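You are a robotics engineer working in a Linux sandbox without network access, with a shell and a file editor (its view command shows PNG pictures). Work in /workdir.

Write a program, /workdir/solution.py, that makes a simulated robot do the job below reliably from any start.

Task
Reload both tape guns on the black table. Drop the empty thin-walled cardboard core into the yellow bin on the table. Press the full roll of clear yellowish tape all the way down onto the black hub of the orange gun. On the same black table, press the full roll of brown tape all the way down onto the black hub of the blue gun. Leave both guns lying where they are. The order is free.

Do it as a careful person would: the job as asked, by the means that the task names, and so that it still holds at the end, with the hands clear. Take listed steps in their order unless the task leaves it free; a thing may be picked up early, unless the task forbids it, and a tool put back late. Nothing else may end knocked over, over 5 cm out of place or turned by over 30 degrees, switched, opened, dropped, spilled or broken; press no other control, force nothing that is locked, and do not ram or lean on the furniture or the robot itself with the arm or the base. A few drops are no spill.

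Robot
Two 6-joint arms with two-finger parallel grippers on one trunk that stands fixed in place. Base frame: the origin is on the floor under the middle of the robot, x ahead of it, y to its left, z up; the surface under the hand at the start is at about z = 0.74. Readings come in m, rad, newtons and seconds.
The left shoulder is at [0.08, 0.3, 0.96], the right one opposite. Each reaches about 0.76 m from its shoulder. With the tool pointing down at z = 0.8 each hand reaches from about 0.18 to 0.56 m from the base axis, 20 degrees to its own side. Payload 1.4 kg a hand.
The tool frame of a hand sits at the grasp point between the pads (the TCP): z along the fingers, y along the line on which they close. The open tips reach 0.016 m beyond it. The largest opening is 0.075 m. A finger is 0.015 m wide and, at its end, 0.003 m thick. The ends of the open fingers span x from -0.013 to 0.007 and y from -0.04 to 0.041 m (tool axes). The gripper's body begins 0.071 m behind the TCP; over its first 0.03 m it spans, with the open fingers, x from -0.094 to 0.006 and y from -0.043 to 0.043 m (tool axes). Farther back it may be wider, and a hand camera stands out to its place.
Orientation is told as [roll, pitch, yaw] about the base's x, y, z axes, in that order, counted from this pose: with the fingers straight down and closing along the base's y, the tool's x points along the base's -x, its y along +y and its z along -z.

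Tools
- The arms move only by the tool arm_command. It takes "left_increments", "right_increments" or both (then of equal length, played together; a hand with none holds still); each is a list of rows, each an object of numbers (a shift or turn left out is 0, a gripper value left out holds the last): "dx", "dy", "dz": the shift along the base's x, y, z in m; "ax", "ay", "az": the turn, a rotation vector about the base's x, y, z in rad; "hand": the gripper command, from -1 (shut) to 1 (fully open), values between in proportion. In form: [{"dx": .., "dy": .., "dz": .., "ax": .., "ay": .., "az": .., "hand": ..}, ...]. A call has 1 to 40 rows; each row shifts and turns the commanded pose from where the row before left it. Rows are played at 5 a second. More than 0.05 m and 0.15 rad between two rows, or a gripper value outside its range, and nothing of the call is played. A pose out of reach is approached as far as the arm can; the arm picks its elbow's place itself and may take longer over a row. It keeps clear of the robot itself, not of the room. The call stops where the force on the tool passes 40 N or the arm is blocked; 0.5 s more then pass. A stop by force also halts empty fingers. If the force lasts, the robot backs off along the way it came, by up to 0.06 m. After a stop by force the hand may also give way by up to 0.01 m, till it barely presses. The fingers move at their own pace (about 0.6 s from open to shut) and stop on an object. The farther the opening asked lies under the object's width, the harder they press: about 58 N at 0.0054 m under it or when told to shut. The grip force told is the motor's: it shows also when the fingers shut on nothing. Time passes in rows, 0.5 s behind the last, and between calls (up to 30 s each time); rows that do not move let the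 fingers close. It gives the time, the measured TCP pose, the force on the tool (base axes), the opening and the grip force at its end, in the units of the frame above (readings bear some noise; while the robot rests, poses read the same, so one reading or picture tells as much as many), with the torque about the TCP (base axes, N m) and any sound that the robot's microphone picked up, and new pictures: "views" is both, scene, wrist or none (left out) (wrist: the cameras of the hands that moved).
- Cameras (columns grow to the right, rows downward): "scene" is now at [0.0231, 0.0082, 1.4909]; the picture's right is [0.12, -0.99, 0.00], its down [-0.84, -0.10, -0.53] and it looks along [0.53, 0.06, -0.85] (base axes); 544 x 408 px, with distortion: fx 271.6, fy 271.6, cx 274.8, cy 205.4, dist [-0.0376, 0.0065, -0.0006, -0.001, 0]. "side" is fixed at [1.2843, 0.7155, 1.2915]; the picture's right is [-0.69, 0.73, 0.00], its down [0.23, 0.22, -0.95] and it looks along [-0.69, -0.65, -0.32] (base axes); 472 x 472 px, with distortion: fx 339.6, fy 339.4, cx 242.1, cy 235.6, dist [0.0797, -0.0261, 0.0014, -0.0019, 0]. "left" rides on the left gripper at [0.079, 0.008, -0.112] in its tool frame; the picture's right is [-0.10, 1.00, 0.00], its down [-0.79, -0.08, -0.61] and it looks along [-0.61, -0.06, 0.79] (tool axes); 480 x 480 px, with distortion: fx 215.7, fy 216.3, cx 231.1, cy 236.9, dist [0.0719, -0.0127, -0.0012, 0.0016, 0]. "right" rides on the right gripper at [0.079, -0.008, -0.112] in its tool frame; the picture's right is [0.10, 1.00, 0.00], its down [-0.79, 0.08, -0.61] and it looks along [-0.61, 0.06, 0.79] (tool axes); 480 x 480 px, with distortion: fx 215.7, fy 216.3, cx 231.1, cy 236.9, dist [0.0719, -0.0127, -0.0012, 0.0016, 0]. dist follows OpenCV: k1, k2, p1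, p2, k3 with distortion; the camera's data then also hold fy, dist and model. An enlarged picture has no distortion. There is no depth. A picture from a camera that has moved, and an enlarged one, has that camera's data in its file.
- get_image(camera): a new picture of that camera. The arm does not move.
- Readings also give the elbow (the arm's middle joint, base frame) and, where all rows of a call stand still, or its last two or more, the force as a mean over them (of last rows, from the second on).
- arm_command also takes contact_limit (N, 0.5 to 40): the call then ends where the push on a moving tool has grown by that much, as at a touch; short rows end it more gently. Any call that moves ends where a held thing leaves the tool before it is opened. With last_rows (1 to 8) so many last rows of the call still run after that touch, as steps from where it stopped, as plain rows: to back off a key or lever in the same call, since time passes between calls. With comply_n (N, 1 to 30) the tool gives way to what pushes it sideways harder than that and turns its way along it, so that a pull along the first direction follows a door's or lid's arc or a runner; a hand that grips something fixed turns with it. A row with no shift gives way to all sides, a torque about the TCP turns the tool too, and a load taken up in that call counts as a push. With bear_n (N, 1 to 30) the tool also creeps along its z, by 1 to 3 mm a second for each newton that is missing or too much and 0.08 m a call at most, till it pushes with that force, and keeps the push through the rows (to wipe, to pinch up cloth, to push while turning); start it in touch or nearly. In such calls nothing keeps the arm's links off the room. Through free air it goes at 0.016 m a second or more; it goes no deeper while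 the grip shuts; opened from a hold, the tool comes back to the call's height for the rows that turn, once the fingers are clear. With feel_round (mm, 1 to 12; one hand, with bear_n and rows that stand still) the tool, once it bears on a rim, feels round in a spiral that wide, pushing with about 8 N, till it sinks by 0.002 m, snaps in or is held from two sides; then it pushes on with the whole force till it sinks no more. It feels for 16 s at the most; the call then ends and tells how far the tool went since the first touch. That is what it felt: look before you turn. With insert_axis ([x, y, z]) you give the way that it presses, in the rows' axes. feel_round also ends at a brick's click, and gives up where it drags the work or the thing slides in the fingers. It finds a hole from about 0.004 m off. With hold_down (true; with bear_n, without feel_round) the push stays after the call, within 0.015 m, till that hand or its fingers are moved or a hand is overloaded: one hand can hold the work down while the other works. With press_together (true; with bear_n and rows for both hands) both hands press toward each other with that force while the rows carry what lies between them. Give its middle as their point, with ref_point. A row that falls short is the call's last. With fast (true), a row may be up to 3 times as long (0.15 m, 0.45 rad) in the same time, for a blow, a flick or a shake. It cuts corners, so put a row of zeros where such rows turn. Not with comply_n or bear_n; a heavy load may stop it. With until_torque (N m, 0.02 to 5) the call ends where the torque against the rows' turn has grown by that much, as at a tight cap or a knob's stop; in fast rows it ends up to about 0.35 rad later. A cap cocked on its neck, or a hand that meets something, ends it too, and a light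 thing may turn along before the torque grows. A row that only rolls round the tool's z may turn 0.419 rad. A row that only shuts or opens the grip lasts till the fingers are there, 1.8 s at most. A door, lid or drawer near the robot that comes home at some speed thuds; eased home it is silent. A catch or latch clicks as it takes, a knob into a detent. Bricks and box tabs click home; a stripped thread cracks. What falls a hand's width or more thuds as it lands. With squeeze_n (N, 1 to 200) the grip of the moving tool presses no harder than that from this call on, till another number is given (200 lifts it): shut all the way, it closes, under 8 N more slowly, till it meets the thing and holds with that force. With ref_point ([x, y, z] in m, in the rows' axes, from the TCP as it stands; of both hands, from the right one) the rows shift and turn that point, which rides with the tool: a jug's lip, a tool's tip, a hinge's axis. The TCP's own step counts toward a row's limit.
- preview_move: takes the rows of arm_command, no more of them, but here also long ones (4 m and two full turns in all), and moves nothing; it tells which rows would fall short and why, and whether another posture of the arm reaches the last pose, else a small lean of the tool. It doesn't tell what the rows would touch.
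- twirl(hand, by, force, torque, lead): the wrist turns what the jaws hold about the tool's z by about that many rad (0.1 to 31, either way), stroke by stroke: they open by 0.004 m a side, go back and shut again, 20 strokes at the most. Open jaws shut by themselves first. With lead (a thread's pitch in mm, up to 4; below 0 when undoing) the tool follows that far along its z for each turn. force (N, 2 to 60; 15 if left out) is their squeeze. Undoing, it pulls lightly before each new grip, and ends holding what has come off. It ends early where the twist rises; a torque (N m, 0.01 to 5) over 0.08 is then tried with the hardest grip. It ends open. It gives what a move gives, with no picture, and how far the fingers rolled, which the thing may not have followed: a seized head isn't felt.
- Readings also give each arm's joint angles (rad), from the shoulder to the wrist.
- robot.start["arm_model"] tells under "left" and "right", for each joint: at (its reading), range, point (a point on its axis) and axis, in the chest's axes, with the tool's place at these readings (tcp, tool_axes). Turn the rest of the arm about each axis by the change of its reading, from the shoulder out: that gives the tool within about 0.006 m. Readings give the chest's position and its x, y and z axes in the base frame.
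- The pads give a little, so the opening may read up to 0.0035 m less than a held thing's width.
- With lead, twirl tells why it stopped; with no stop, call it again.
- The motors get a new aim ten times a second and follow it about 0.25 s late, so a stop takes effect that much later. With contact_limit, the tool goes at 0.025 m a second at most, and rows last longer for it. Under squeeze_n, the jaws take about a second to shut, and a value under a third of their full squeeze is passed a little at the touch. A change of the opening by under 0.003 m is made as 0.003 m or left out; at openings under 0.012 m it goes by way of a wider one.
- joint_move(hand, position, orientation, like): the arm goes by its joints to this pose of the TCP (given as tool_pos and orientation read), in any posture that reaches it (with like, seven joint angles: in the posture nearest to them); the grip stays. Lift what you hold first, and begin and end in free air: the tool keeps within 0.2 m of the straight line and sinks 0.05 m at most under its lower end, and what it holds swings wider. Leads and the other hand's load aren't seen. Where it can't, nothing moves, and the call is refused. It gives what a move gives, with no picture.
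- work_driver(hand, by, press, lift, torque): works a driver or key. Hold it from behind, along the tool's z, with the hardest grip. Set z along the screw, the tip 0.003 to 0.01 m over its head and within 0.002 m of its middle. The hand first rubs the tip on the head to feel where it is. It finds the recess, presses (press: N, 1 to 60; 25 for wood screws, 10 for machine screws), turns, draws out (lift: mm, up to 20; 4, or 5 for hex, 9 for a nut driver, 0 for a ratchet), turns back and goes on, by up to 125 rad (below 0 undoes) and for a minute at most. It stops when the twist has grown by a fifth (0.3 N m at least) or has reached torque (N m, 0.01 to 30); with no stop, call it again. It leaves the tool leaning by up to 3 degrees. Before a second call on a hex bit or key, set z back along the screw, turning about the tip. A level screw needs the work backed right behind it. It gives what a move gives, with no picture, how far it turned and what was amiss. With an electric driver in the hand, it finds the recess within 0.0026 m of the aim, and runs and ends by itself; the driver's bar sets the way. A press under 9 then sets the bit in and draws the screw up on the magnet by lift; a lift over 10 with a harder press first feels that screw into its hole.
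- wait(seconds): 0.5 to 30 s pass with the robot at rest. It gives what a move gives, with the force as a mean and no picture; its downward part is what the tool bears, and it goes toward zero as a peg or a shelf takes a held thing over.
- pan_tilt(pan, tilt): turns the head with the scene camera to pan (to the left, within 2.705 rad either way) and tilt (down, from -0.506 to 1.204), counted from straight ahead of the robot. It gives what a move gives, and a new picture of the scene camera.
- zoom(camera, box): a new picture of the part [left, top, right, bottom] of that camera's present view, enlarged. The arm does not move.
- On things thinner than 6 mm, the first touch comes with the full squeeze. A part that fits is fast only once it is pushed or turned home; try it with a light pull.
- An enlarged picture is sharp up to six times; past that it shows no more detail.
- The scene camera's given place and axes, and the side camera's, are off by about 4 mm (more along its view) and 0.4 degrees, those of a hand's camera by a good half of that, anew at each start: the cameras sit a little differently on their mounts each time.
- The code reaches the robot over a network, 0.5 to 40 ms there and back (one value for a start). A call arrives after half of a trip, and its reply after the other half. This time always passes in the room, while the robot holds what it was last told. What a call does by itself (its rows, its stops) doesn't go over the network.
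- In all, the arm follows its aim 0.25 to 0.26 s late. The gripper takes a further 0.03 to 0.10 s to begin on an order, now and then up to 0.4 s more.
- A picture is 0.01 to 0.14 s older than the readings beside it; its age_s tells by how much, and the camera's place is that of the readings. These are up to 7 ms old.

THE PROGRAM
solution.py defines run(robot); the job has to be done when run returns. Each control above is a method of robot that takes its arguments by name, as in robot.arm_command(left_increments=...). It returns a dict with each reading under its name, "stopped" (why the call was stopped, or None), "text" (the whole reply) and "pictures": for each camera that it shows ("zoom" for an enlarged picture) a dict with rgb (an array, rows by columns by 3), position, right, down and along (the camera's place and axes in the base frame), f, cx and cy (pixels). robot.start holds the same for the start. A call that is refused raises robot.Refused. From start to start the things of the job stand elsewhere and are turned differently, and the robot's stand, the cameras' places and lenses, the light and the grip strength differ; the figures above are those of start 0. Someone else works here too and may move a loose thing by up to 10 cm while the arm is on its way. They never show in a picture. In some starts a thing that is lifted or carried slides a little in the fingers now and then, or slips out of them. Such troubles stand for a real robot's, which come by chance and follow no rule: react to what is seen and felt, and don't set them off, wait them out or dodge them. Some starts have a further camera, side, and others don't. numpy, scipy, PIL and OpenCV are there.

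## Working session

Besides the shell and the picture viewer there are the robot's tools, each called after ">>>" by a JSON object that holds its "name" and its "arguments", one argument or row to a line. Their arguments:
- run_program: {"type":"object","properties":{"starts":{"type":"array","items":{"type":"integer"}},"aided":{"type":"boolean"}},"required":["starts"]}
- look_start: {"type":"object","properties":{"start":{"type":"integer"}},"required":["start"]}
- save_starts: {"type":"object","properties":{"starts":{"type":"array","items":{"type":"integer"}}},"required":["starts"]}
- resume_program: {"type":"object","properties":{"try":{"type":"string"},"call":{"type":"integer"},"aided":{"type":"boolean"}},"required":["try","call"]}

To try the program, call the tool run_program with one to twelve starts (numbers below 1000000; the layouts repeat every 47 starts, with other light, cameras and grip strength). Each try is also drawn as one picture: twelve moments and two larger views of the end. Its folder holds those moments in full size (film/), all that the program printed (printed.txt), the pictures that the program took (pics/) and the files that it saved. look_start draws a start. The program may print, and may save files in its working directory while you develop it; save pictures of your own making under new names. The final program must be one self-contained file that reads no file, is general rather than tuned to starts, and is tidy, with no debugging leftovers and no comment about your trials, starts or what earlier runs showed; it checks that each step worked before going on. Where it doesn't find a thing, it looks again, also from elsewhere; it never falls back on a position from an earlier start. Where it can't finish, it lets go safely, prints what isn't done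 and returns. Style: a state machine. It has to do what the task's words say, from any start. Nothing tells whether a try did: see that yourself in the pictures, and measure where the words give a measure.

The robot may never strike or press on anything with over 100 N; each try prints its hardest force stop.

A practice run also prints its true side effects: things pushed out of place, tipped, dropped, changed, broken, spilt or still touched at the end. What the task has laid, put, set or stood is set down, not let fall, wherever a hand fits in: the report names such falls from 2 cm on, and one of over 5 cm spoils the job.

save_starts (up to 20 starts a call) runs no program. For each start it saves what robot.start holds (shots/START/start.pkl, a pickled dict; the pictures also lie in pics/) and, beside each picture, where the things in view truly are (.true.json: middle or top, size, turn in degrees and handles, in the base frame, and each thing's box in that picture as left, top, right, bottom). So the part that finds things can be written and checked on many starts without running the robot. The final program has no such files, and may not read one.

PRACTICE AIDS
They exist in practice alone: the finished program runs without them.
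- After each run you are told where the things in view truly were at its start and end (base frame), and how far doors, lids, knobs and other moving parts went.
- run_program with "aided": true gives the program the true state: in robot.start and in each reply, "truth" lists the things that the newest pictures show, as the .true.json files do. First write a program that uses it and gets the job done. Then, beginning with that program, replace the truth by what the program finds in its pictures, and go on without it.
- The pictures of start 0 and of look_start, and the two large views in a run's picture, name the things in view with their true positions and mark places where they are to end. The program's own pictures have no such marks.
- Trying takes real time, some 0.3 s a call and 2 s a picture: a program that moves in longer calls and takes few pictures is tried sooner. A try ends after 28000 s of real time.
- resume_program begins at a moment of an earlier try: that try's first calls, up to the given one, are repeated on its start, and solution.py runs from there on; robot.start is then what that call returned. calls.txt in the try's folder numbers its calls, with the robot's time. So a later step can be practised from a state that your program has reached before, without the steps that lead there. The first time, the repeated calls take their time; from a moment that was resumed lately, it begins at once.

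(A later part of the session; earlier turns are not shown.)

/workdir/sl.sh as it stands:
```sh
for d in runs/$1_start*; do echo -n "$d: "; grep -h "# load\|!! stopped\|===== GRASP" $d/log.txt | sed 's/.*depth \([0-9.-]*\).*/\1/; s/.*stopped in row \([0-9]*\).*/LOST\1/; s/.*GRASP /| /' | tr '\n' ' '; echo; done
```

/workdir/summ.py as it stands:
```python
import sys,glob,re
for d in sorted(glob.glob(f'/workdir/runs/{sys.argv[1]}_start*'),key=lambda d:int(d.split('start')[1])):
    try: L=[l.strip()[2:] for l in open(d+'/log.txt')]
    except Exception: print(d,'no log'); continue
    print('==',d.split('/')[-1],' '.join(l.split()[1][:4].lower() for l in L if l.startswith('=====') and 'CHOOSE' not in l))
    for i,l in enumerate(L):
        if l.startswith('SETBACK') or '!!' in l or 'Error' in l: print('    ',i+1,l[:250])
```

>>> {"name": "run_program", "arguments": {
  "starts": [19,20,21,22,23,24,25,26,27,28,29,30],
  "aided": true
}}

```text
start 19: the program ran to its end; ended at 204 s after 168 calls; force stops 0; side effects: none; picture: runs/015_start19/film.png
truly, at the start (base frame, m): empty tape core middle [0.342, -0.308, 0.776], turned 175.0 degrees; parts bin middle [0.815, -0.34, 0.802], turned 129.0 degrees; clear tape roll middle [0.437, -0.482, 0.776], turned 146.0 degrees; orange tape gun hub top [0.447, -0.128, 0.746], turned -90.0 degrees; brown tape stock roll middle [0.273, 0.363, 0.776], turned -141.0 degrees; blue tape gun hub top [0.51, 0.12, 0.747], turned -90.0 degrees; orange gun wiper middle [0.446, -0.246, 0.782], turned to 0.0 degrees (shut -20.0, open 50.0); orange gun roller middle [0.511, -0.226, 0.782], turned to -0.0 degrees (shut 0.0, open 360.0); orange gun brake knob middle [0.447, -0.128, 0.823], turned to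 0.0 degrees (shut 0.0, open 180.0); first clear tape length middle [0.384, -0.459, 0.776], turned to -0.0 degrees (shut 0.0, open 140.0); orange gun tape guide middle [0.538, -0.208, 0.786], turned to -0.2 degrees (shut 0.0, open 38.0); orange gun hub middle [0.447, -0.129, 0.777], turned to -0.0 degrees (shut 0.0, open 360.0); second clear tape length middle [0.38, -0.48, 0.776], turned to -0.0 degrees (shut 0.0, open 140.0); blue gun brake knob middle [0.51, 0.12, 0.823], turned to 0.0 degrees (shut 0.0, open 180.0); blue gun hub spring middle [0.528, 0.151, 0.778], slid to -0.0 (shut 0.0, open 0.004); blue gun hub middle [0.51, 0.12, 0.777], turned to -0.1 degrees (shut 0.0, open 360.0)
truly, at the end (base frame, m): empty tape core middle [0.82, -0.348, 0.78], turned 150.0 degrees; parts bin middle [0.815, -0.34, 0.802], turned 130.0 degrees; clear tape roll middle [0.449, -0.125, 0.782], turned 156.0 degrees; orange tape gun hub top [0.448, -0.125, 0.746], turned -92.0 degrees; brown tape stock roll middle [0.51, 0.115, 0.782], turned -118.0 degrees; blue tape gun hub top [0.51, 0.115, 0.746], turned -88.0 degrees
truly, parts that move: orange gun wiper turns from -20 (shut) to 50 (open) degrees: 0 at the start, 0 to 0 on the way, 0 at the end; orange gun roller turns from 0 (shut) to 360 (open) degrees: -0 at the start, -0 to -0 on the way, -0 at the end; orange gun brake knob turns from 0 (shut) to 180 (open) degrees: 0 at the start, 0 to 0 on the way, 0 at the end; first clear tape length turns from 0 (shut) to 140 (open) degrees: -0 at the start, -0.1 to -0 on the way, -0 at the end; orange gun tape guide turns from 0 (shut) to 38 (open) degrees: -0.2 at the start, -0.2 to -0.2 on the way, -0.2 at the end; orange gun hub turns from 0 (shut) to 360 (open) degrees: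 -0 at the start, -4.7 to 0.2 on the way, -4.4 at the end; second clear tape length turns from 0 (shut) to 140 (open) degrees: -0 at the start, -0.1 to -0 on the way, 0 at the end; blue gun brake knob turns from 0 (shut) to 180 (open) degrees: 0 at the start, 0 to 0 on the way, 0 at the end

start 20: the program ran to its end; ended at 218 s after 167 calls; force stops 0; side effects: none; picture: runs/015_start20/film.png
truly, at the start (base frame, m): empty tape core middle [0.306, -0.005, 0.776], turned 52.0 degrees; parts bin middle [0.81, -0.284, 0.802], turned -87.0 degrees; clear tape roll middle [0.471, -0.35, 0.776], turned 17.0 degrees; orange tape gun hub top [0.447, 0.022, 0.746], turned -90.0 degrees; brown tape stock roll middle [0.362, 0.339, 0.776], turned 9.0 degrees; blue tape gun hub top [0.51, 0.27, 0.747], turned -90.0 degrees; seventh clear tape length middle [0.418, -0.327, 0.776], turned to 0.0 degrees (shut 0.0, open 140.0); sixth clear tape length middle [0.43, -0.31, 0.776], turned to 0.0 degrees (shut 0.0, open 140.0); eighth clear tape length middle [0.414, -0.348, 0.776], turned to 0.0 degrees (shut 0.0, open 140.0); fifth clear tape length middle [0.448, -0.297, 0.776], turned to -0.0 degrees (shut 0.0, open 140.0); clear tape end middle [0.417, -0.369, 0.776], turned to 0.0 degrees (shut 0.0, open 140.0); blue gun brake knob middle [0.51, 0.27, 0.823], turned to 0.0 degrees (shut 0.0, open 180.0); blue gun hub middle [0.51, 0.27, 0.777], turned to -0.1 degrees (shut 0.0, open 360.0); blue gun hub spring middle [0.528, 0.301, 0.778], slid to -0.0 (shut 0.0, open 0.004); blue gun wiper middle [0.509, 0.152, 0.782], turned to -0.0 degrees (shut -20.0, open 50.0); orange gun wiper middle [0.446, -0.096, 0.782], turned to 0.0 degrees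 (shut -20.0, open 50.0)
truly, at the end (base frame, m): empty tape core middle [0.84, -0.29, 0.78], turned 35.0 degrees; parts bin middle [0.81, -0.284, 0.802], turned -87.0 degrees; clear tape roll middle [0.445, 0.023, 0.782], turned 17.0 degrees; orange tape gun hub top [0.445, 0.023, 0.746], turned -90.0 degrees; brown tape stock roll middle [0.51, 0.266, 0.782], turned -12.0 degrees; blue tape gun hub top [0.509, 0.265, 0.746], turned -88.0 degrees
truly, parts that move: seventh clear tape length turns from 0 (shut) to 140 (open) degrees: 0 at the start, 0 to 0 on the way, 0 at the end; sixth clear tape length turns from 0 (shut) to 140 (open) degrees: 0 at the start, 0 to 0 on the way, 0 at the end; eighth clear tape length turns from 0 (shut) to 140 (open) degrees: 0 at the start, 0 to 0 on the way, -0 at the end; fifth clear tape length turns from 0 (shut) to 140 (open) degrees: -0 at the start, -0 to -0 on the way, 0 at the end; clear tape end turns from 0 (shut) to 140 (open) degrees: 0 at the start, 0 to 0 on the way, 0 at the end; blue gun brake knob turns from 0 (shut) to 180 (open) degrees: 0 at the start, 0 to 0 on the way, 0 at the end; blue gun hub turns from 0 (shut) to 360 (open) degrees: -0.1 at the start, -0.1 to 2.5 on the way, 0.9 at the end; blue gun hub spring slides from 0 (shut) to 4 (open) mm: -0 at the start, -0 to 1.4 on the way, 1.2 at the end

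start 21: the program ran to its end; ended at 206 s after 170 calls; force stops 0; side effects: none; picture: runs/015_start21/film.png
truly, at the start (base frame, m): empty tape core middle [0.28, -0.166, 0.776], turned -158.0 degrees; parts bin middle [0.756, -0.331, 0.802], turned 63.0 degrees; clear tape roll middle [0.423, -0.31, 0.776], turned 9.0 degrees; orange tape gun hub top [0.447, 0.022, 0.746], turned -90.0 degrees; brown tape stock roll middle [0.266, 0.411, 0.776], turned -9.0 degrees; seventh clear tape length middle [0.374, -0.28, 0.776], turned to 0.0 degrees (shut 0.0, open 140.0); eighth clear tape length middle [0.366, -0.3, 0.776], turned to 0.0 degrees (shut 0.0, open 140.0); clear tape end middle [0.367, -0.322, 0.776], turned to 0.0 degrees (shut 0.0, open 140.0); blue gun brake knob middle [0.51, 0.27, 0.823], turned to 0.0 degrees (shut 0.0, open 180.0); blue gun hub middle [0.51, 0.27, 0.777], turned to -0.1 degrees (shut 0.0, open 360.0); blue gun hub spring middle [0.528, 0.301, 0.778], slid to -0.0 (shut 0.0, open 0.004); orange gun wiper middle [0.446, -0.096, 0.782], turned to 0.0 degrees (shut -20.0, open 50.0); blue gun roller middle [0.574, 0.172, 0.782], turned to 1.9 degrees (shut 0.0, open 360.0); blue gun tape guide middle [0.601, 0.19, 0.786], turned to -0.2 degrees (shut 0.0, open 38.0); blue tape gun middle [0.6, 0.232, 0.782], turned -90.0 degrees; orange gun roller middle [0.511, -0.076, 0.782], turned to -0.0 degrees (shut 0.0, open 360.0)
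truly, at the end (base frame, m): empty tape core middle [0.782, -0.328, 0.78], turned 136.0 degrees; parts bin middle [0.756, -0.331, 0.802], turned 63.0 degrees; clear tape roll middle [0.445, 0.024, 0.782], turned 64.0 degrees; orange tape gun hub top [0.444, 0.023, 0.746], turned -90.0 degrees; brown tape stock roll middle [0.51, 0.27, 0.782], turned -2.0 degrees
truly, parts that move: seventh clear tape length turns from 0 (shut) to 140 (open) degrees: 0 at the start, 0 to 0 on the way, 0 at the end; eighth clear tape length turns from 0 (shut) to 140 (open) degrees: 0 at the start, 0 to 0 on the way, -0 at the end; clear tape end turns from 0 (shut) to 140 (open) degrees: 0 at the start, 0 to 0 on the way, 0 at the end; blue gun brake knob turns from 0 (shut) to 180 (open) degrees: 0 at the start, 0 to 0 on the way, 0 at the end; blue gun hub turns from 0 (shut) to 360 (open) degrees: -0.1 at the start, -2.4 to -0.1 on the way, -2.2 at the end; blue gun hub spring slides from 0 (shut) to 4 (open) mm: -0 at the start, -0 to -0 on the way, -0 at the end; orange gun wiper turns from -20 (shut) to 50 (open) degrees: 0 at the start, 0 to 0 on the way, 0 at the end; blue gun roller turns from 0 (shut) to 360 (open) degrees: 1.9 at the start, 1.8 to 1.9 on the way, 1.8 at the end

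start 22: the program ran to its end; ended at 202 s after 164 calls; force stops 0; side effects: none; picture: runs/015_start22/film.png
truly, at the start (base frame, m): empty tape core middle [0.256, -0.107, 0.776], turned -80.0 degrees; parts bin middle [0.823, -0.287, 0.802], turned 149.0 degrees; clear tape roll middle [0.422, -0.415, 0.776], turned -148.0 degrees; orange tape gun hub top [0.447, -0.078, 0.746], turned -90.0 degrees; brown tape stock roll middle [0.309, 0.453, 0.776], turned -159.0 degrees; blue tape gun hub top [0.51, 0.17, 0.747], turned -90.0 degrees; orange gun wiper middle [0.446, -0.196, 0.782], turned to 0.0 degrees (shut -20.0, open 50.0); blue gun brake knob middle [0.51, 0.17, 0.823], turned to 0.0 degrees (shut 0.0, open 180.0); first clear tape length middle [0.38, -0.454, 0.776], turned to -0.0 degrees (shut 0.0, open 140.0); blue gun hub spring middle [0.528, 0.201, 0.778], slid to -0.0 (shut 0.0, open 0.004); second clear tape length middle [0.397, -0.467, 0.776], turned to -0.0 degrees (shut 0.0, open 140.0); orange gun roller middle [0.511, -0.176, 0.782], turned to -0.0 degrees (shut 0.0, open 360.0); third clear tape length middle [0.418, -0.472, 0.776], turned to 0.0 degrees (shut 0.0, open 140.0); blue gun hub middle [0.51, 0.17, 0.777], turned to -0.1 degrees (shut 0.0, open 360.0); orange gun tape guide middle [0.538, -0.158, 0.786], turned to -0.2 degrees (shut 0.0, open 38.0); orange gun brake knob middle [0.447, -0.078, 0.823], turned to 0.0 degrees (shut 0.0, open 180.0)
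truly, at the end (base frame, m): empty tape core middle [0.824, -0.292, 0.78], turned 55.0 degrees; parts bin middle [0.823, -0.287, 0.802], turned 149.0 degrees; clear tape roll middle [0.448, -0.075, 0.782], turned -139.0 degrees; orange tape gun hub top [0.448, -0.076, 0.746], turned -91.0 degrees; brown tape stock roll middle [0.51, 0.167, 0.782], turned 134.0 degrees; blue tape gun hub top [0.51, 0.166, 0.746], turned -88.0 degrees
truly, parts that move: orange gun wiper turns from -20 (shut) to 50 (open) degrees: 0 at the start, 0 to 0 on the way, 0 at the end; blue gun brake knob turns from 0 (shut) to 180 (open) degrees: 0 at the start, 0 to 0 on the way, 0 at the end; first clear tape length turns from 0 (shut) to 140 (open) degrees: -0 at the start, -0.1 to -0 on the way, -0 at the end; blue gun hub spring slides from 0 (shut) to 4 (open) mm: -0 at the start, -0 to 1.3 on the way, 1.2 at the end; second clear tape length turns from 0 (shut) to 140 (open) degrees: -0 at the start, -0 to -0 on the way, 0 at the end; orange gun roller turns from 0 (shut) to 360 (open) degrees: -0 at the start, -0 to -0 on the way, -0 at the end; third clear tape length turns from 0 (shut) to 140 (open) degrees: 0 at the start, 0 to 0 on the way, 0 at the end; blue gun hub turns from 0 (shut) to 360 (open) degrees: -0.1 at the start, -2 to -0.1 on the way, -1.7 at the end

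start 23: the program ran to its end; ended at 275 s after 227 calls; force stops 0; side effects: none; picture: runs/015_start23/film.png
truly, at the start (base frame, m): empty tape core middle [0.279, -0.322, 0.776], turned -94.0 degrees; parts bin middle [0.835, -0.262, 0.802], turned 98.0 degrees; clear tape roll middle [0.465, -0.37, 0.776], turned -20.0 degrees; orange tape gun hub top [0.447, -0.078, 0.746], turned -90.0 degrees; brown tape stock roll middle [0.517, 0.392, 0.776], turned 61.0 degrees; blue tape gun hub top [0.51, 0.17, 0.747], turned -90.0 degrees; eighth clear tape length middle [0.42, -0.334, 0.776], turned to 0.0 degrees (shut 0.0, open 140.0); seventh clear tape length middle [0.436, -0.32, 0.776], turned to 0.0 degrees (shut 0.0, open 140.0); clear tape end middle [0.41, -0.353, 0.776], turned to 0.0 degrees (shut 0.0, open 140.0); fourth clear tape length middle [0.497, -0.323, 0.776], turned to 0.0 degrees (shut 0.0, open 140.0); orange gun wiper middle [0.446, -0.196, 0.782], turned to 0.0 degrees (shut -20.0, open 50.0); blue gun brake knob middle [0.51, 0.17, 0.823], turned to 0.0 degrees (shut 0.0, open 180.0); blue gun hub spring middle [0.528, 0.201, 0.778], slid to -0.0 (shut 0.0, open 0.004); orange gun roller middle [0.511, -0.176, 0.782], turned to -0.0 degrees (shut 0.0, open 360.0); blue gun hub middle [0.51, 0.17, 0.777], turned to -0.1 degrees (shut 0.0, open 360.0); orange gun tape guide middle [0.538, -0.158, 0.786], turned to -0.2 degrees (shut 0.0, open 38.0)
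truly, at the end (base frame, m): empty tape core middle [0.854, -0.257, 0.78], turned -127.0 degrees; parts bin middle [0.835, -0.262, 0.802], turned 98.0 degrees; clear tape roll middle [0.448, -0.073, 0.782], turned -15.0 degrees; orange tape gun hub top [0.448, -0.074, 0.746], turned -92.0 degrees; brown tape stock roll middle [0.504, 0.133, 0.782], turned -5.0 degrees; blue tape gun hub top [0.504, 0.132, 0.746], turned -74.0 degrees
truly, parts that move: eighth clear tape length turns from 0 (shut) to 140 (open) degrees: 0 at the start, 0 to 0 on the way, 0 at the end; seventh clear tape length turns from 0 (shut) to 140 (open) degrees: 0 at the start, 0 to 0 on the way, 0 at the end; clear tape end turns from 0 (shut) to 140 (open) degrees: 0 at the start, 0 to 0 on the way, 0 at the end; fourth clear tape length turns from 0 (shut) to 140 (open) degrees: 0 at the start, 0 to 0 on the way, 0 at the end; orange gun wiper turns from -20 (shut) to 50 (open) degrees: 0 at the start, 0 to 0 on the way, -0 at the end; blue gun brake knob turns from 0 (shut) to 180 (open) degrees: 0 at the start, 0 to 0 on the way, 0 at the end; blue gun hub spring slides from 0 (shut) to 4 (open) mm: -0 at the start, -0 to 2.7 on the way, 1.9 at the end; orange gun roller turns from 0 (shut) to 360 (open) degrees: -0 at the start, -0 to -0 on the way, -0 at the end

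start 24: the program ran to its end; ended at 188 s after 154 calls; force stops 0; side effects: none; picture: runs/015_start24/film.png
truly, at the start (base frame, m): empty tape core middle [0.297, -0.154, 0.776], turned -169.0 degrees; parts bin middle [0.76, -0.382, 0.802], turned -178.0 degrees; clear tape roll middle [0.509, -0.313, 0.776], turned -26.0 degrees; orange tape gun hub top [0.497, -0.028, 0.746], turned -90.0 degrees; brown tape stock roll middle [0.337, 0.413, 0.776], turned -5.0 degrees; blue tape gun hub top [0.56, 0.22, 0.747], turned -90.0 degrees; clear tape end middle [0.456, -0.291, 0.776], turned to 0.0 degrees (shut 0.0, open 140.0); eighth clear tape length middle [0.468, -0.273, 0.776], turned to 0.0 degrees (shut 0.0, open 140.0); fourth clear tape length middle [0.546, -0.269, 0.776], turned to 0.0 degrees (shut 0.0, open 140.0); blue gun brake knob middle [0.56, 0.22, 0.823], turned to 0.0 degrees (shut 0.0, open 180.0); orange gun wiper middle [0.496, -0.146, 0.782], turned to 0.0 degrees (shut -20.0, open 50.0); blue gun hub middle [0.56, 0.22, 0.777], turned to -0.1 degrees (shut 0.0, open 360.0); blue gun hub spring middle [0.578, 0.251, 0.778], slid to -0.0 (shut 0.0, open 0.004); orange gun roller middle [0.561, -0.126, 0.782], turned to -0.0 degrees (shut 0.0, open 360.0); orange gun tape guide middle [0.588, -0.108, 0.786], turned to -0.2 degrees (shut 0.0, open 38.0); orange gun brake knob middle [0.497, -0.028, 0.823], turned to 0.0 degrees (shut 0.0, open 180.0)
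truly, at the end (base frame, m): empty tape core middle [0.785, -0.336, 0.78], turned 137.0 degrees; parts bin middle [0.76, -0.382, 0.802], turned -178.0 degrees; clear tape roll middle [0.498, -0.023, 0.782], turned -28.0 degrees; orange tape gun hub top [0.497, -0.023, 0.746], turned -92.0 degrees; brown tape stock roll middle [0.56, 0.217, 0.782], turned -42.0 degrees; blue tape gun hub top [0.56, 0.216, 0.746], turned -88.0 degrees
truly, parts that move: clear tape end turns from 0 (shut) to 140 (open) degrees: 0 at the start, 0 to 0 on the way, 0 at the end; eighth clear tape length turns from 0 (shut) to 140 (open) degrees: 0 at the start, 0 to 0 on the way, 0 at the end; fourth clear tape length turns from 0 (shut) to 140 (open) degrees: 0 at the start, 0 to 0 on the way, 0 at the end; blue gun brake knob turns from 0 (shut) to 180 (open) degrees: 0 at the start, 0 to 0 on the way, 0 at the end; orange gun wiper turns from -20 (shut) to 50 (open) degrees: 0 at the start, 0 to 0 on the way, -0 at the end; blue gun hub turns from 0 (shut) to 360 (open) degrees: -0.1 at the start, -0.9 to 0.1 on the way, -0.9 at the end; blue gun hub spring slides from 0 (shut) to 4 (open) mm: -0 at the start, -0 to 2.6 on the way, 1.5 at the end; orange gun roller turns from 0 (shut) to 360 (open) degrees: -0 at the start, -0 to -0 on the way, -0 at the end
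Not done: the brown roll is not pressed home on the blue gun.

start 25: the program ran to its end; ended at 238 s after 196 calls; force stops 0; side effects: none; picture: runs/015_start25/film.png
truly, at the start (base frame, m): empty tape core middle [0.314, -0.302, 0.776], turned 143.0 degrees; parts bin middle [0.765, -0.439, 0.802], turned -2.0 degrees; clear tape roll middle [0.48, -0.444, 0.776], turned -10.0 degrees; orange tape gun hub top [0.497, -0.128, 0.746], turned -90.0 degrees; brown tape stock roll middle [0.437, 0.282, 0.776], turned 142.0 degrees; blue tape gun hub top [0.56, 0.12, 0.747], turned -90.0 degrees; orange gun wiper middle [0.496, -0.246, 0.782], turned to 0.0 degrees (shut -20.0, open 50.0); seventh clear tape length middle [0.443, -0.4, 0.776], turned to 0.0 degrees (shut 0.0, open 140.0); sixth clear tape length middle [0.462, -0.389, 0.776], turned to 0.0 degrees (shut 0.0, open 140.0); eighth clear tape length middle [0.43, -0.416, 0.776], turned to 0.0 degrees (shut 0.0, open 140.0); clear tape end middle [0.423, -0.437, 0.776], turned to 0.0 degrees (shut 0.0, open 140.0); fourth clear tape length middle [0.504, -0.392, 0.776], turned to 0.0 degrees (shut 0.0, open 140.0); third clear tape length middle [0.521, -0.404, 0.776], turned to 0.0 degrees (shut 0.0, open 140.0); orange gun roller middle [0.561, -0.226, 0.782], turned to -0.0 degrees (shut 0.0, open 360.0); orange gun brake knob middle [0.497, -0.128, 0.823], turned to 0.0 degrees (shut 0.0, open 180.0); orange gun hub middle [0.497, -0.129, 0.777], turned to -0.0 degrees (shut 0.0, open 360.0)
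truly, at the end (base frame, m): empty tape core middle [0.79, -0.465, 0.78], turned 106.0 degrees; parts bin middle [0.765, -0.439, 0.802], turned -2.0 degrees; clear tape roll middle [0.499, -0.124, 0.782], turned 11.0 degrees; orange tape gun hub top [0.499, -0.125, 0.746], turned -92.0 degrees; brown tape stock roll middle [0.56, 0.117, 0.782], turned 120.0 degrees; blue tape gun hub top [0.559, 0.117, 0.746], turned -89.0 degrees
truly, parts that move: orange gun wiper turns from -20 (shut) to 50 (open) degrees: 0 at the start, 0 to 0 on the way, -0 at the end; seventh clear tape length turns from 0 (shut) to 140 (open) degrees: 0 at the start, 0 to 0 on the way, 0 at the end; sixth clear tape length turns from 0 (shut) to 140 (open) degrees: 0 at the start, 0 to 0 on the way, 0 at the end; eighth clear tape length turns from 0 (shut) to 140 (open) degrees: 0 at the start, 0 to 0 on the way, 0 at the end; clear tape end turns from 0 (shut) to 140 (open) degrees: 0 at the start, 0 to 0 on the way, 0 at the end; fourth clear tape length turns from 0 (shut) to 140 (open) degrees: 0 at the start, 0 to 0 on the way, 0 at the end; third clear tape length turns from 0 (shut) to 140 (open) degrees: 0 at the start, 0 to 0 on the way, 0 at the end; orange gun roller turns from 0 (shut) to 360 (open) degrees: -0 at the start, -0 to -0 on the way, -0 at the end

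start 26: the program ran to its end; ended at 199 s after 167 calls; force stops 0; side effects: none; picture: runs/015_start26/film.png
truly, at the start (base frame, m): empty tape core middle [0.348, -0.191, 0.776], turned -8.0 degrees; parts bin middle [0.679, -0.482, 0.802], turned 146.0 degrees; clear tape roll middle [0.347, -0.405, 0.776], turned -46.0 degrees; orange tape gun hub top [0.447, -0.128, 0.746], turned -90.0 degrees; brown tape stock roll middle [0.546, 0.272, 0.776], turned 33.0 degrees; blue tape gun hub top [0.51, 0.12, 0.747], turned -90.0 degrees; sixth clear tape length middle [0.364, -0.35, 0.776], turned to 0.0 degrees (shut 0.0, open 140.0); orange gun wiper middle [0.446, -0.246, 0.782], turned to 0.0 degrees (shut -20.0, open 50.0); seventh clear tape length middle [0.343, -0.348, 0.776], turned to 0.0 degrees (shut 0.0, open 140.0); eighth clear tape length middle [0.322, -0.353, 0.776], turned to 0.0 degrees (shut 0.0, open 140.0); clear tape end middle [0.305, -0.366, 0.776], turned to 0.0 degrees (shut 0.0, open 140.0); second clear tape length middle [0.403, -0.419, 0.776], turned to -0.0 degrees (shut 0.0, open 140.0); orange gun roller middle [0.511, -0.226, 0.782], turned to -0.0 degrees (shut 0.0, open 360.0); first clear tape length middle [0.394, -0.438, 0.776], turned to -0.0 degrees (shut 0.0, open 140.0); orange gun brake knob middle [0.447, -0.128, 0.823], turned to 0.0 degrees (shut 0.0, open 180.0); orange gun tape guide middle [0.538, -0.208, 0.786], turned to -0.2 degrees (shut 0.0, open 38.0)
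truly, at the end (base frame, m): empty tape core middle [0.691, -0.511, 0.78], turned -59.0 degrees; parts bin middle [0.679, -0.482, 0.802], turned 146.0 degrees; clear tape roll middle [0.448, -0.124, 0.782], turned -38.0 degrees; orange tape gun hub top [0.447, -0.125, 0.746], turned -91.0 degrees; brown tape stock roll middle [0.51, 0.118, 0.782], turned 13.0 degrees; blue tape gun hub top [0.509, 0.117, 0.746], turned -89.0 degrees
truly, parts that move: sixth clear tape length turns from 0 (shut) to 140 (open) degrees: 0 at the start, 0 to 0 on the way, 0 at the end; orange gun wiper turns from -20 (shut) to 50 (open) degrees: 0 at the start, 0 to 0 on the way, -0 at the end; seventh clear tape length turns from 0 (shut) to 140 (open) degrees: 0 at the start, 0 to 0 on the way, 0 at the end; eighth clear tape length turns from 0 (shut) to 140 (open) degrees: 0 at the start, 0 to 0 on the way, 0 at the end; clear tape end turns from 0 (shut) to 140 (open) degrees: 0 at the start, 0 to 0 on the way, 0 at the end; second clear tape length turns from 0 (shut) to 140 (open) degrees: -0 at the start, -0 to -0 on the way, -0 at the end; orange gun roller turns from 0 (shut) to 360 (open) degrees: -0 at the start, -0 to -0 on the way, -0 at the end; first clear tape length turns from 0 (shut) to 140 (open) degrees: -0 at the start, -0 to -0 on the way, 0 at the end

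start 27: the program ran to its end; ended at 231 s after 194 calls; force stops 0; side effects: none; picture: runs/015_start27/film.png
truly, at the start (base frame, m): empty tape core middle [0.222, -0.423, 0.776], turned 4.0 degrees; parts bin middle [0.731, -0.501, 0.802], turned 69.0 degrees; clear tape roll middle [0.402, -0.463, 0.776], turned -117.0 degrees; orange tape gun hub top [0.447, -0.178, 0.746], turned -90.0 degrees; brown tape stock roll middle [0.507, 0.339, 0.776], turned -141.0 degrees; blue tape gun hub top [0.51, 0.07, 0.747], turned -90.0 degrees; orange gun wiper middle [0.446, -0.296, 0.782], turned to 0.0 degrees (shut -20.0, open 50.0); orange gun brake knob middle [0.447, -0.178, 0.823], turned to 0.0 degrees (shut 0.0, open 180.0); orange gun roller middle [0.511, -0.276, 0.782], turned to -0.0 degrees (shut 0.0, open 360.0); clear tape end middle [0.425, -0.411, 0.776], turned to 0.0 degrees (shut 0.0, open 140.0); orange gun hub middle [0.447, -0.179, 0.777], turned to -0.0 degrees (shut 0.0, open 360.0); orange gun tape guide middle [0.538, -0.258, 0.786], turned to -0.2 degrees (shut 0.0, open 38.0); orange gun hub spring middle [0.465, -0.147, 0.778], slid to -0.0 (shut 0.0, open 0.004); orange tape gun middle [0.537, -0.216, 0.782], turned -90.0 degrees; first clear tape length middle [0.386, -0.518, 0.776], turned to -0.0 degrees (shut 0.0, open 140.0); second clear tape length middle [0.407, -0.52, 0.776], turned to -0.0 degrees (shut 0.0, open 140.0)
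truly, at the end (base frame, m): empty tape core middle [0.769, -0.531, 0.78], turned -74.0 degrees; parts bin middle [0.731, -0.501, 0.802], turned 69.0 degrees; clear tape roll middle [0.448, -0.174, 0.782], turned -109.0 degrees; orange tape gun hub top [0.447, -0.175, 0.746], turned -92.0 degrees; brown tape stock roll middle [0.51, 0.067, 0.782], turned -159.0 degrees; blue tape gun hub top [0.509, 0.066, 0.746], turned -88.0 degrees
truly, parts that move: orange gun wiper turns from -20 (shut) to 50 (open) degrees: 0 at the start, 0 to 0 on the way, -0 at the end; orange gun brake knob turns from 0 (shut) to 180 (open) degrees: 0 at the start, 0 to 0 on the way, 0 at the end; orange gun roller turns from 0 (shut) to 360 (open) degrees: -0 at the start, -0 to -0 on the way, -0 at the end; clear tape end turns from 0 (shut) to 140 (open) degrees: 0 at the start, 0 to 0 on the way, 0 at the end; orange gun hub turns from 0 (shut) to 360 (open) degrees: -0 at the start, -2.8 to 1.1 on the way, -2.7 at the end; orange gun tape guide turns from 0 (shut) to 38 (open) degrees: -0.2 at the start, -0.2 to -0.2 on the way, -0.2 at the end; orange gun hub spring slides from 0 (shut) to 4 (open) mm: -0 at the start, -0 to -0 on the way, -0 at the end; first clear tape length turns from 0 (shut) to 140 (open) degrees: -0 at the start, -0 to -0 on the way, 0 at the end

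start 28: the program ran to its end; ended at 330 s after 278 calls; force stops 0; side effects: none; picture: runs/015_start28/film.png
truly, at the start (base frame, m): empty tape core middle [0.25, -0.204, 0.776], turned -101.0 degrees; parts bin middle [0.801, -0.362, 0.802], turned 86.0 degrees; clear tape roll middle [0.386, -0.385, 0.776], turned -31.0 degrees; orange tape gun hub top [0.497, -0.128, 0.746], turned -90.0 degrees; brown tape stock roll middle [0.498, 0.277, 0.776], turned 18.0 degrees; sixth clear tape length middle [0.389, -0.328, 0.776], turned to 0.0 degrees (shut 0.0, open 140.0); seventh clear tape length middle [0.368, -0.331, 0.776], turned to 0.0 degrees (shut 0.0, open 140.0); eighth clear tape length middle [0.349, -0.341, 0.776], turned to 0.0 degrees (shut 0.0, open 140.0); clear tape end middle [0.335, -0.358, 0.776], turned to 0.0 degrees (shut 0.0, open 140.0); second clear tape length middle [0.443, -0.384, 0.776], turned to -0.0 degrees (shut 0.0, open 140.0); orange gun wiper middle [0.496, -0.246, 0.782], turned to 0.0 degrees (shut -20.0, open 50.0); first clear tape length middle [0.44, -0.405, 0.776], turned to -0.0 degrees (shut 0.0, open 140.0); orange gun roller middle [0.561, -0.226, 0.782], turned to -0.0 degrees (shut 0.0, open 360.0); orange gun brake knob middle [0.497, -0.128, 0.823], turned to 0.0 degrees (shut 0.0, open 180.0); orange gun hub middle [0.497, -0.129, 0.777], turned to -0.0 degrees (shut 0.0, open 360.0); orange gun tape guide middle [0.588, -0.208, 0.786], turned to -0.2 degrees (shut 0.0, open 38.0)
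truly, at the end (base frame, m): empty tape core middle [0.837, -0.363, 0.78], turned -155.0 degrees; parts bin middle [0.801, -0.362, 0.802], turned 86.0 degrees; clear tape roll middle [0.498, -0.123, 0.782], turned -19.0 degrees; brown tape stock roll middle [0.559, 0.118, 0.782], turned 30.0 degrees
truly, parts that move: sixth clear tape length turns from 0 (shut) to 140 (open) degrees: 0 at the start, 0 to 0 on the way, 0 at the end; seventh clear tape length turns from 0 (shut) to 140 (open) degrees: 0 at the start, 0 to 0 on the way, 0 at the end; eighth clear tape length turns from 0 (shut) to 140 (open) degrees: 0 at the start, 0 to 0 on the way, 0 at the end; clear tape end turns from 0 (shut) to 140 (open) degrees: 0 at the start, 0 to 0 on the way, 0 at the end; second clear tape length turns from 0 (shut) to 140 (open) degrees: -0 at the start, -0 to -0 on the way, 0 at the end; orange gun wiper turns from -20 (shut) to 50 (open) degrees: 0 at the start, 0 to 0 on the way, -0 at the end; first clear tape length turns from 0 (shut) to 140 (open) degrees: -0 at the start, -0 to -0 on the way, -0 at the end; orange gun roller turns from 0 (shut) to 360 (open) degrees: -0 at the start, -0 to -0 on the way, -0 at the end

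start 29: the program ran to its end; ended at 286 s after 232 calls; force stops 0; side effects: none; picture: runs/015_start29/film.png
truly, at the start (base frame, m): empty tape core middle [0.311, -0.15, 0.776], turned 158.0 degrees; parts bin middle [0.818, -0.218, 0.802], turned 157.0 degrees; clear tape roll middle [0.457, -0.442, 0.776], turned 147.0 degrees; orange tape gun hub top [0.447, -0.078, 0.746], turned -90.0 degrees; brown tape stock roll middle [0.354, 0.321, 0.776], turned 60.0 degrees; blue tape gun hub top [0.51, 0.17, 0.747], turned -90.0 degrees; orange gun wiper middle [0.446, -0.196, 0.782], turned to 0.0 degrees (shut -20.0, open 50.0); first clear tape length middle [0.404, -0.42, 0.776], turned to -0.0 degrees (shut 0.0, open 140.0); second clear tape length middle [0.4, -0.441, 0.776], turned to -0.0 degrees (shut 0.0, open 140.0); blue gun brake knob middle [0.51, 0.17, 0.823], turned to 0.0 degrees (shut 0.0, open 180.0); third clear tape length middle [0.403, -0.462, 0.776], turned to 0.0 degrees (shut 0.0, open 140.0); blue gun hub spring middle [0.528, 0.201, 0.778], slid to -0.0 (shut 0.0, open 0.004); orange gun roller middle [0.511, -0.176, 0.782], turned to -0.0 degrees (shut 0.0, open 360.0); blue gun hub middle [0.51, 0.17, 0.777], turned to -0.1 degrees (shut 0.0, open 360.0); orange gun tape guide middle [0.538, -0.158, 0.786], turned to -0.2 degrees (shut 0.0, open 38.0); orange gun brake knob middle [0.447, -0.078, 0.823], turned to 0.0 degrees (shut 0.0, open 180.0)
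truly, at the end (base frame, m): empty tape core middle [0.812, -0.272, 0.8], turned 121.0 degrees; parts bin middle [0.818, -0.218, 0.802], turned 157.0 degrees; clear tape roll middle [0.448, -0.074, 0.782], turned 155.0 degrees; orange tape gun hub top [0.448, -0.075, 0.746], turned -92.0 degrees; brown tape stock roll middle [0.51, 0.167, 0.782], turned 47.0 degrees; blue tape gun hub top [0.509, 0.166, 0.746], turned -89.0 degrees
truly, parts that move: orange gun wiper turns from -20 (shut) to 50 (open) degrees: 0 at the start, 0 to 0 on the way, -0 at the end; first clear tape length turns from 0 (shut) to 140 (open) degrees: -0 at the start, -0.1 to -0 on the way, 0 at the end; second clear tape length turns from 0 (shut) to 140 (open) degrees: -0 at the start, -0.1 to -0 on the way, -0 at the end; blue gun brake knob turns from 0 (shut) to 180 (open) degrees: 0 at the start, 0 to 0 on the way, 0 at the end; third clear tape length turns from 0 (shut) to 140 (open) degrees: 0 at the start, -0.1 to 0 on the way, 0 at the end; blue gun hub spring slides from 0 (shut) to 4 (open) mm: -0 at the start, -0 to 2.8 on the way, 1.2 at the end; orange gun roller turns from 0 (shut) to 360 (open) degrees: -0 at the start, -0 to -0 on the way, -0 at the end; blue gun hub turns from 0 (shut) to 360 (open) degrees: -0.1 at the start, -0.4 to 0.9 on the way, 0.9 at the end

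start 30: the program ran to its end; ended at 205 s after 171 calls; force stops 0; side effects: none; picture: runs/015_start30/film.png
truly, at the start (base frame, m): empty tape core middle [0.31, -0.138, 0.776], turned 68.0 degrees; parts bin middle [0.782, -0.4, 0.802], turned -129.0 degrees; clear tape roll middle [0.461, -0.378, 0.776], turned -130.0 degrees; orange tape gun hub top [0.447, -0.078, 0.746], turned -90.0 degrees; brown tape stock roll middle [0.363, 0.42, 0.776], turned -175.0 degrees; blue tape gun hub top [0.51, 0.17, 0.747], turned -90.0 degrees; orange gun wiper middle [0.446, -0.196, 0.782], turned to 0.0 degrees (shut -20.0, open 50.0); blue gun brake knob middle [0.51, 0.17, 0.823], turned to 0.0 degrees (shut 0.0, open 180.0); blue gun hub spring middle [0.528, 0.201, 0.778], slid to -0.0 (shut 0.0, open 0.004); orange gun roller middle [0.511, -0.176, 0.782], turned to -0.0 degrees (shut 0.0, open 360.0); blue gun hub middle [0.51, 0.17, 0.777], turned to -0.1 degrees (shut 0.0, open 360.0); orange gun tape guide middle [0.538, -0.158, 0.786], turned to -0.2 degrees (shut 0.0, open 38.0); orange gun brake knob middle [0.447, -0.078, 0.823], turned to 0.0 degrees (shut 0.0, open 180.0); orange gun hub middle [0.447, -0.079, 0.777], turned to -0.0 degrees (shut 0.0, open 360.0); orange gun hub spring middle [0.465, -0.047, 0.778], slid to -0.0 (shut 0.0, open 0.004); orange tape gun middle [0.537, -0.116, 0.782], turned -90.0 degrees
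truly, at the end (base frame, m): empty tape core middle [0.764, -0.376, 0.78], turned 15.0 degrees; parts bin middle [0.782, -0.4, 0.802], turned -129.0 degrees; clear tape roll middle [0.447, -0.073, 0.782], turned -127.0 degrees; orange tape gun hub top [0.447, -0.073, 0.746], turned -92.0 degrees; brown tape stock roll middle [0.51, 0.167, 0.782], turned 144.0 degrees; blue tape gun hub top [0.509, 0.167, 0.746], turned -89.0 degrees
truly, parts that move: orange gun wiper turns from -20 (shut) to 50 (open) degrees: 0 at the start, 0 to 0 on the way, 0 at the end; blue gun brake knob turns from 0 (shut) to 180 (open) degrees: 0 at the start, 0 to 0 on the way, 0 at the end; blue gun hub spring slides from 0 (shut) to 4 (open) mm: -0 at the start, -0 to 2.1 on the way, 1.6 at the end; orange gun roller turns from 0 (shut) to 360 (open) degrees: -0 at the start, -0 to -0 on the way, -0 at the end; blue gun hub turns from 0 (shut) to 360 (open) degrees: -0.1 at the start, -7.7 to -0.1 on the way, -7.4 at the end; orange gun tape guide turns from 0 (shut) to 38 (open) degrees: -0.2 at the start, -0.2 to -0.2 on the way, -0.2 at the end; orange gun brake knob turns from 0 (shut) to 180 (open) degrees: 0 at the start, 0 to 0 on the way, 0 at the end; orange gun hub turns from 0 (shut) to 360 (open) degrees: -0 at the start, -6.4 to 0.6 on the way, -6.4 at the end
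```

```bash
cd /workdir; python3 summ.py 015; sh sl.sh 015; ls; wc -l src/*.py
```

```text
== 015_start19 surv appr gras drop surv appr gras alig moun surv pres surv appr gras alig moun surv pres surv
== 015_start20 surv appr gras drop surv appr gras alig moun surv pres surv appr gras alig moun surv pres surv
== 015_start21 surv appr gras drop surv appr gras alig moun surv pres surv appr gras alig moun surv pres surv
== 015_start22 surv appr gras drop surv appr gras alig moun surv pres surv appr gras alig moun surv pres surv
== 015_start23 surv appr gras drop surv appr gras alig moun surv pres surv appr gras alig reco surv appr gras reco surv appr gras alig moun surv pres surv
     241 122 arm_command l n15 t153.2 pos[0.519, 0.2266, 0.983] gap 0.0000 F[-0.3, 0.8, -1.0] !! stopped in row 11 (left hand): the held thing left the tool; the commanded pose is now the measured one []
     243 SETBACK the left arm stopped: stopped in row 11 (left hand): the held thing left the tool; the commanded pose is now the measured one
     291 148 arm_command l n5 t183.4 pos[0.4806, 0.4755, 0.8793] gap 0.0000 F[-0.3, 0.0, 0.4] !! stopped in row 5 (left hand): the held thing left the tool; the commanded pose is now the measured one []
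     293 SETBACK the left arm stopped: stopped in row 5 (left hand): the held thing left the tool; the commanded pose is now the measured one
== 015_start24 surv appr gras drop surv appr gras alig moun surv pres surv appr gras alig moun surv
== 015_start25 surv appr gras drop surv appr gras alig moun surv pres surv appr reco surv appr gras alig moun surv pres surv
     224 SETBACK the brown tube isn't where it was
== 015_start26 surv appr gras drop surv appr gras alig moun surv pres surv appr gras alig moun surv pres surv
== 015_start27 surv appr gras drop surv appr gras alig reco surv appr gras alig moun surv pres surv appr gras alig moun surv pres surv
     110 54 arm_command r n20 t70.0 pos[0.4182, -0.4709, 0.8923] gap 0.0000 F[0.0, 0.1, 0.1] !! stopped in row 5 (right hand): the held thing left the tool; the commanded pose is now the measured one []
     112 SETBACK the right arm stopped: stopped in row 5 (right hand): the held thing left the tool; the commanded pose is now the measured one
== 015_start28 surv appr reco surv appr gras drop surv appr gras alig moun surv pres surv appr gras alig moun reco stan surv appr gras reco surv appr gras alig moun surv pres surv
     29 SETBACK the core tube isn't where it was
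     321 SETBACK the roll jams on top of the hub
     392 198 arm_command l n5 t238.5 pos[0.504, 0.3263, 0.8661] gap 0.0000 F[0.5, -1.0, -1.8] !! stopped in row 5 (left hand): the held thing left the tool; the commanded pose is now the measured one []
     394 SETBACK the left arm stopped: stopped in row 5 (left hand): the held thing left the tool; the commanded pose is now the measured one
== 015_start29 surv appr reco surv appr gras drop surv appr gras alig reco surv appr gras reco surv appr gras alig moun surv pres surv appr gras alig moun surv pres surv
     28 SETBACK the core tube isn't where it was
     146 73 arm_command r n21 t99.8 pos[0.4883, -0.3214, 0.9261] gap 0.0000 F[0.3, -0.3, -0.3] !! stopped in row 9 (right hand): the held thing left the tool; the commanded pose is now the measured one []
     148 SETBACK the right arm stopped: stopped in row 9 (right hand): the held thing left the tool; the commanded pose is now the measured one
     191 96 arm_command r n5 t127.3 pos[0.4545, -0.4711, 0.8601] gap 0.0000 F[1.2, -0.5, -0.3] !! stopped in row 5 (right hand): the held thing left the tool; the commanded pose is now the measured one []
     193 SETBACK the right arm stopped: stopped in row 5 (right hand): the held thing left the tool; the commanded pose is now the measured one
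== 015_start30 surv appr gras drop surv appr gras alig moun surv pres surv appr gras alig moun surv pres surv
runs/015_start19: | core 21.314 22.058 | clear 24.404 22.975 | brown 24.181 21.688 
runs/015_start20: | core 20.375 20.637 | clear 23.528 23.363 | brown 24.465 24.077 
runs/015_start21: | core 20.969 21.452 | clear 24.185 24.222 | brown 25.135 25.245 
runs/015_start22: | core 21.677 22.017 | clear 25.44 25.17 | brown 24.529 24.753 
runs/015_start23: | core 19.955 19.937 | clear 26.053 25.051 | brown 23.684 LOST11 | brown LOST5 | brown 23.676 23.558 
runs/015_start24: | core 23.748 23.205 | clear 24.402 24.129 | brown 23.694 23.615 
runs/015_start25: | core 25.814 25.887 | clear 21.827 21.412 | brown 27.181 27.333 
runs/015_start26: | core 22.59 22.422 | clear 25.243 25.11 | brown 25.167 21.967 
runs/015_start27: | core 24.105 24.196 | clear 24.547 LOST5 | clear 24.623 21.982 | brown 26.224 23.876 
runs/015_start28: | core 22.536 22.878 | clear 24.329 24.59 | brown 24.534 23.333 | brown LOST5 | brown 24.135 24.243 
runs/015_start29: | core 20.49 21.067 | clear 22.425 LOST9 | clear LOST5 | clear 22.699 17.008 | brown 25.424 25.396 
runs/015_start30: | core 19.585 19.957 | clear 24.214 23.759 | brown 24.521 24.291 
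build.py
cal.py
camerr.pkl
d_.py
dev.py
dev_tail.py
ed.py
exp_head.py
hand_best.pkl
jerr.py
kin.py
lg.sh
mont.py
pics
runs
shots
sl.sh
solution.py
src
src_v2
src_v3
start0
summ.py
t_cost.py
t_geo.py
t_hand.py
t_held.py
t_lag.py
t_plan.py
t_plate.py
t_rad.py
t_rim.py
t_scale.py
t_see.py
t_show.py
t_things.py
t_told.py
tab.py
v
  106 src/a_base.py
  175 src/b_vision.py
  154 src/c_things.py
  254 src/d_arm.py
  185 src/e_world.py
  234 src/f_plan.py
  315 src/g_job.py
 1423 total
```

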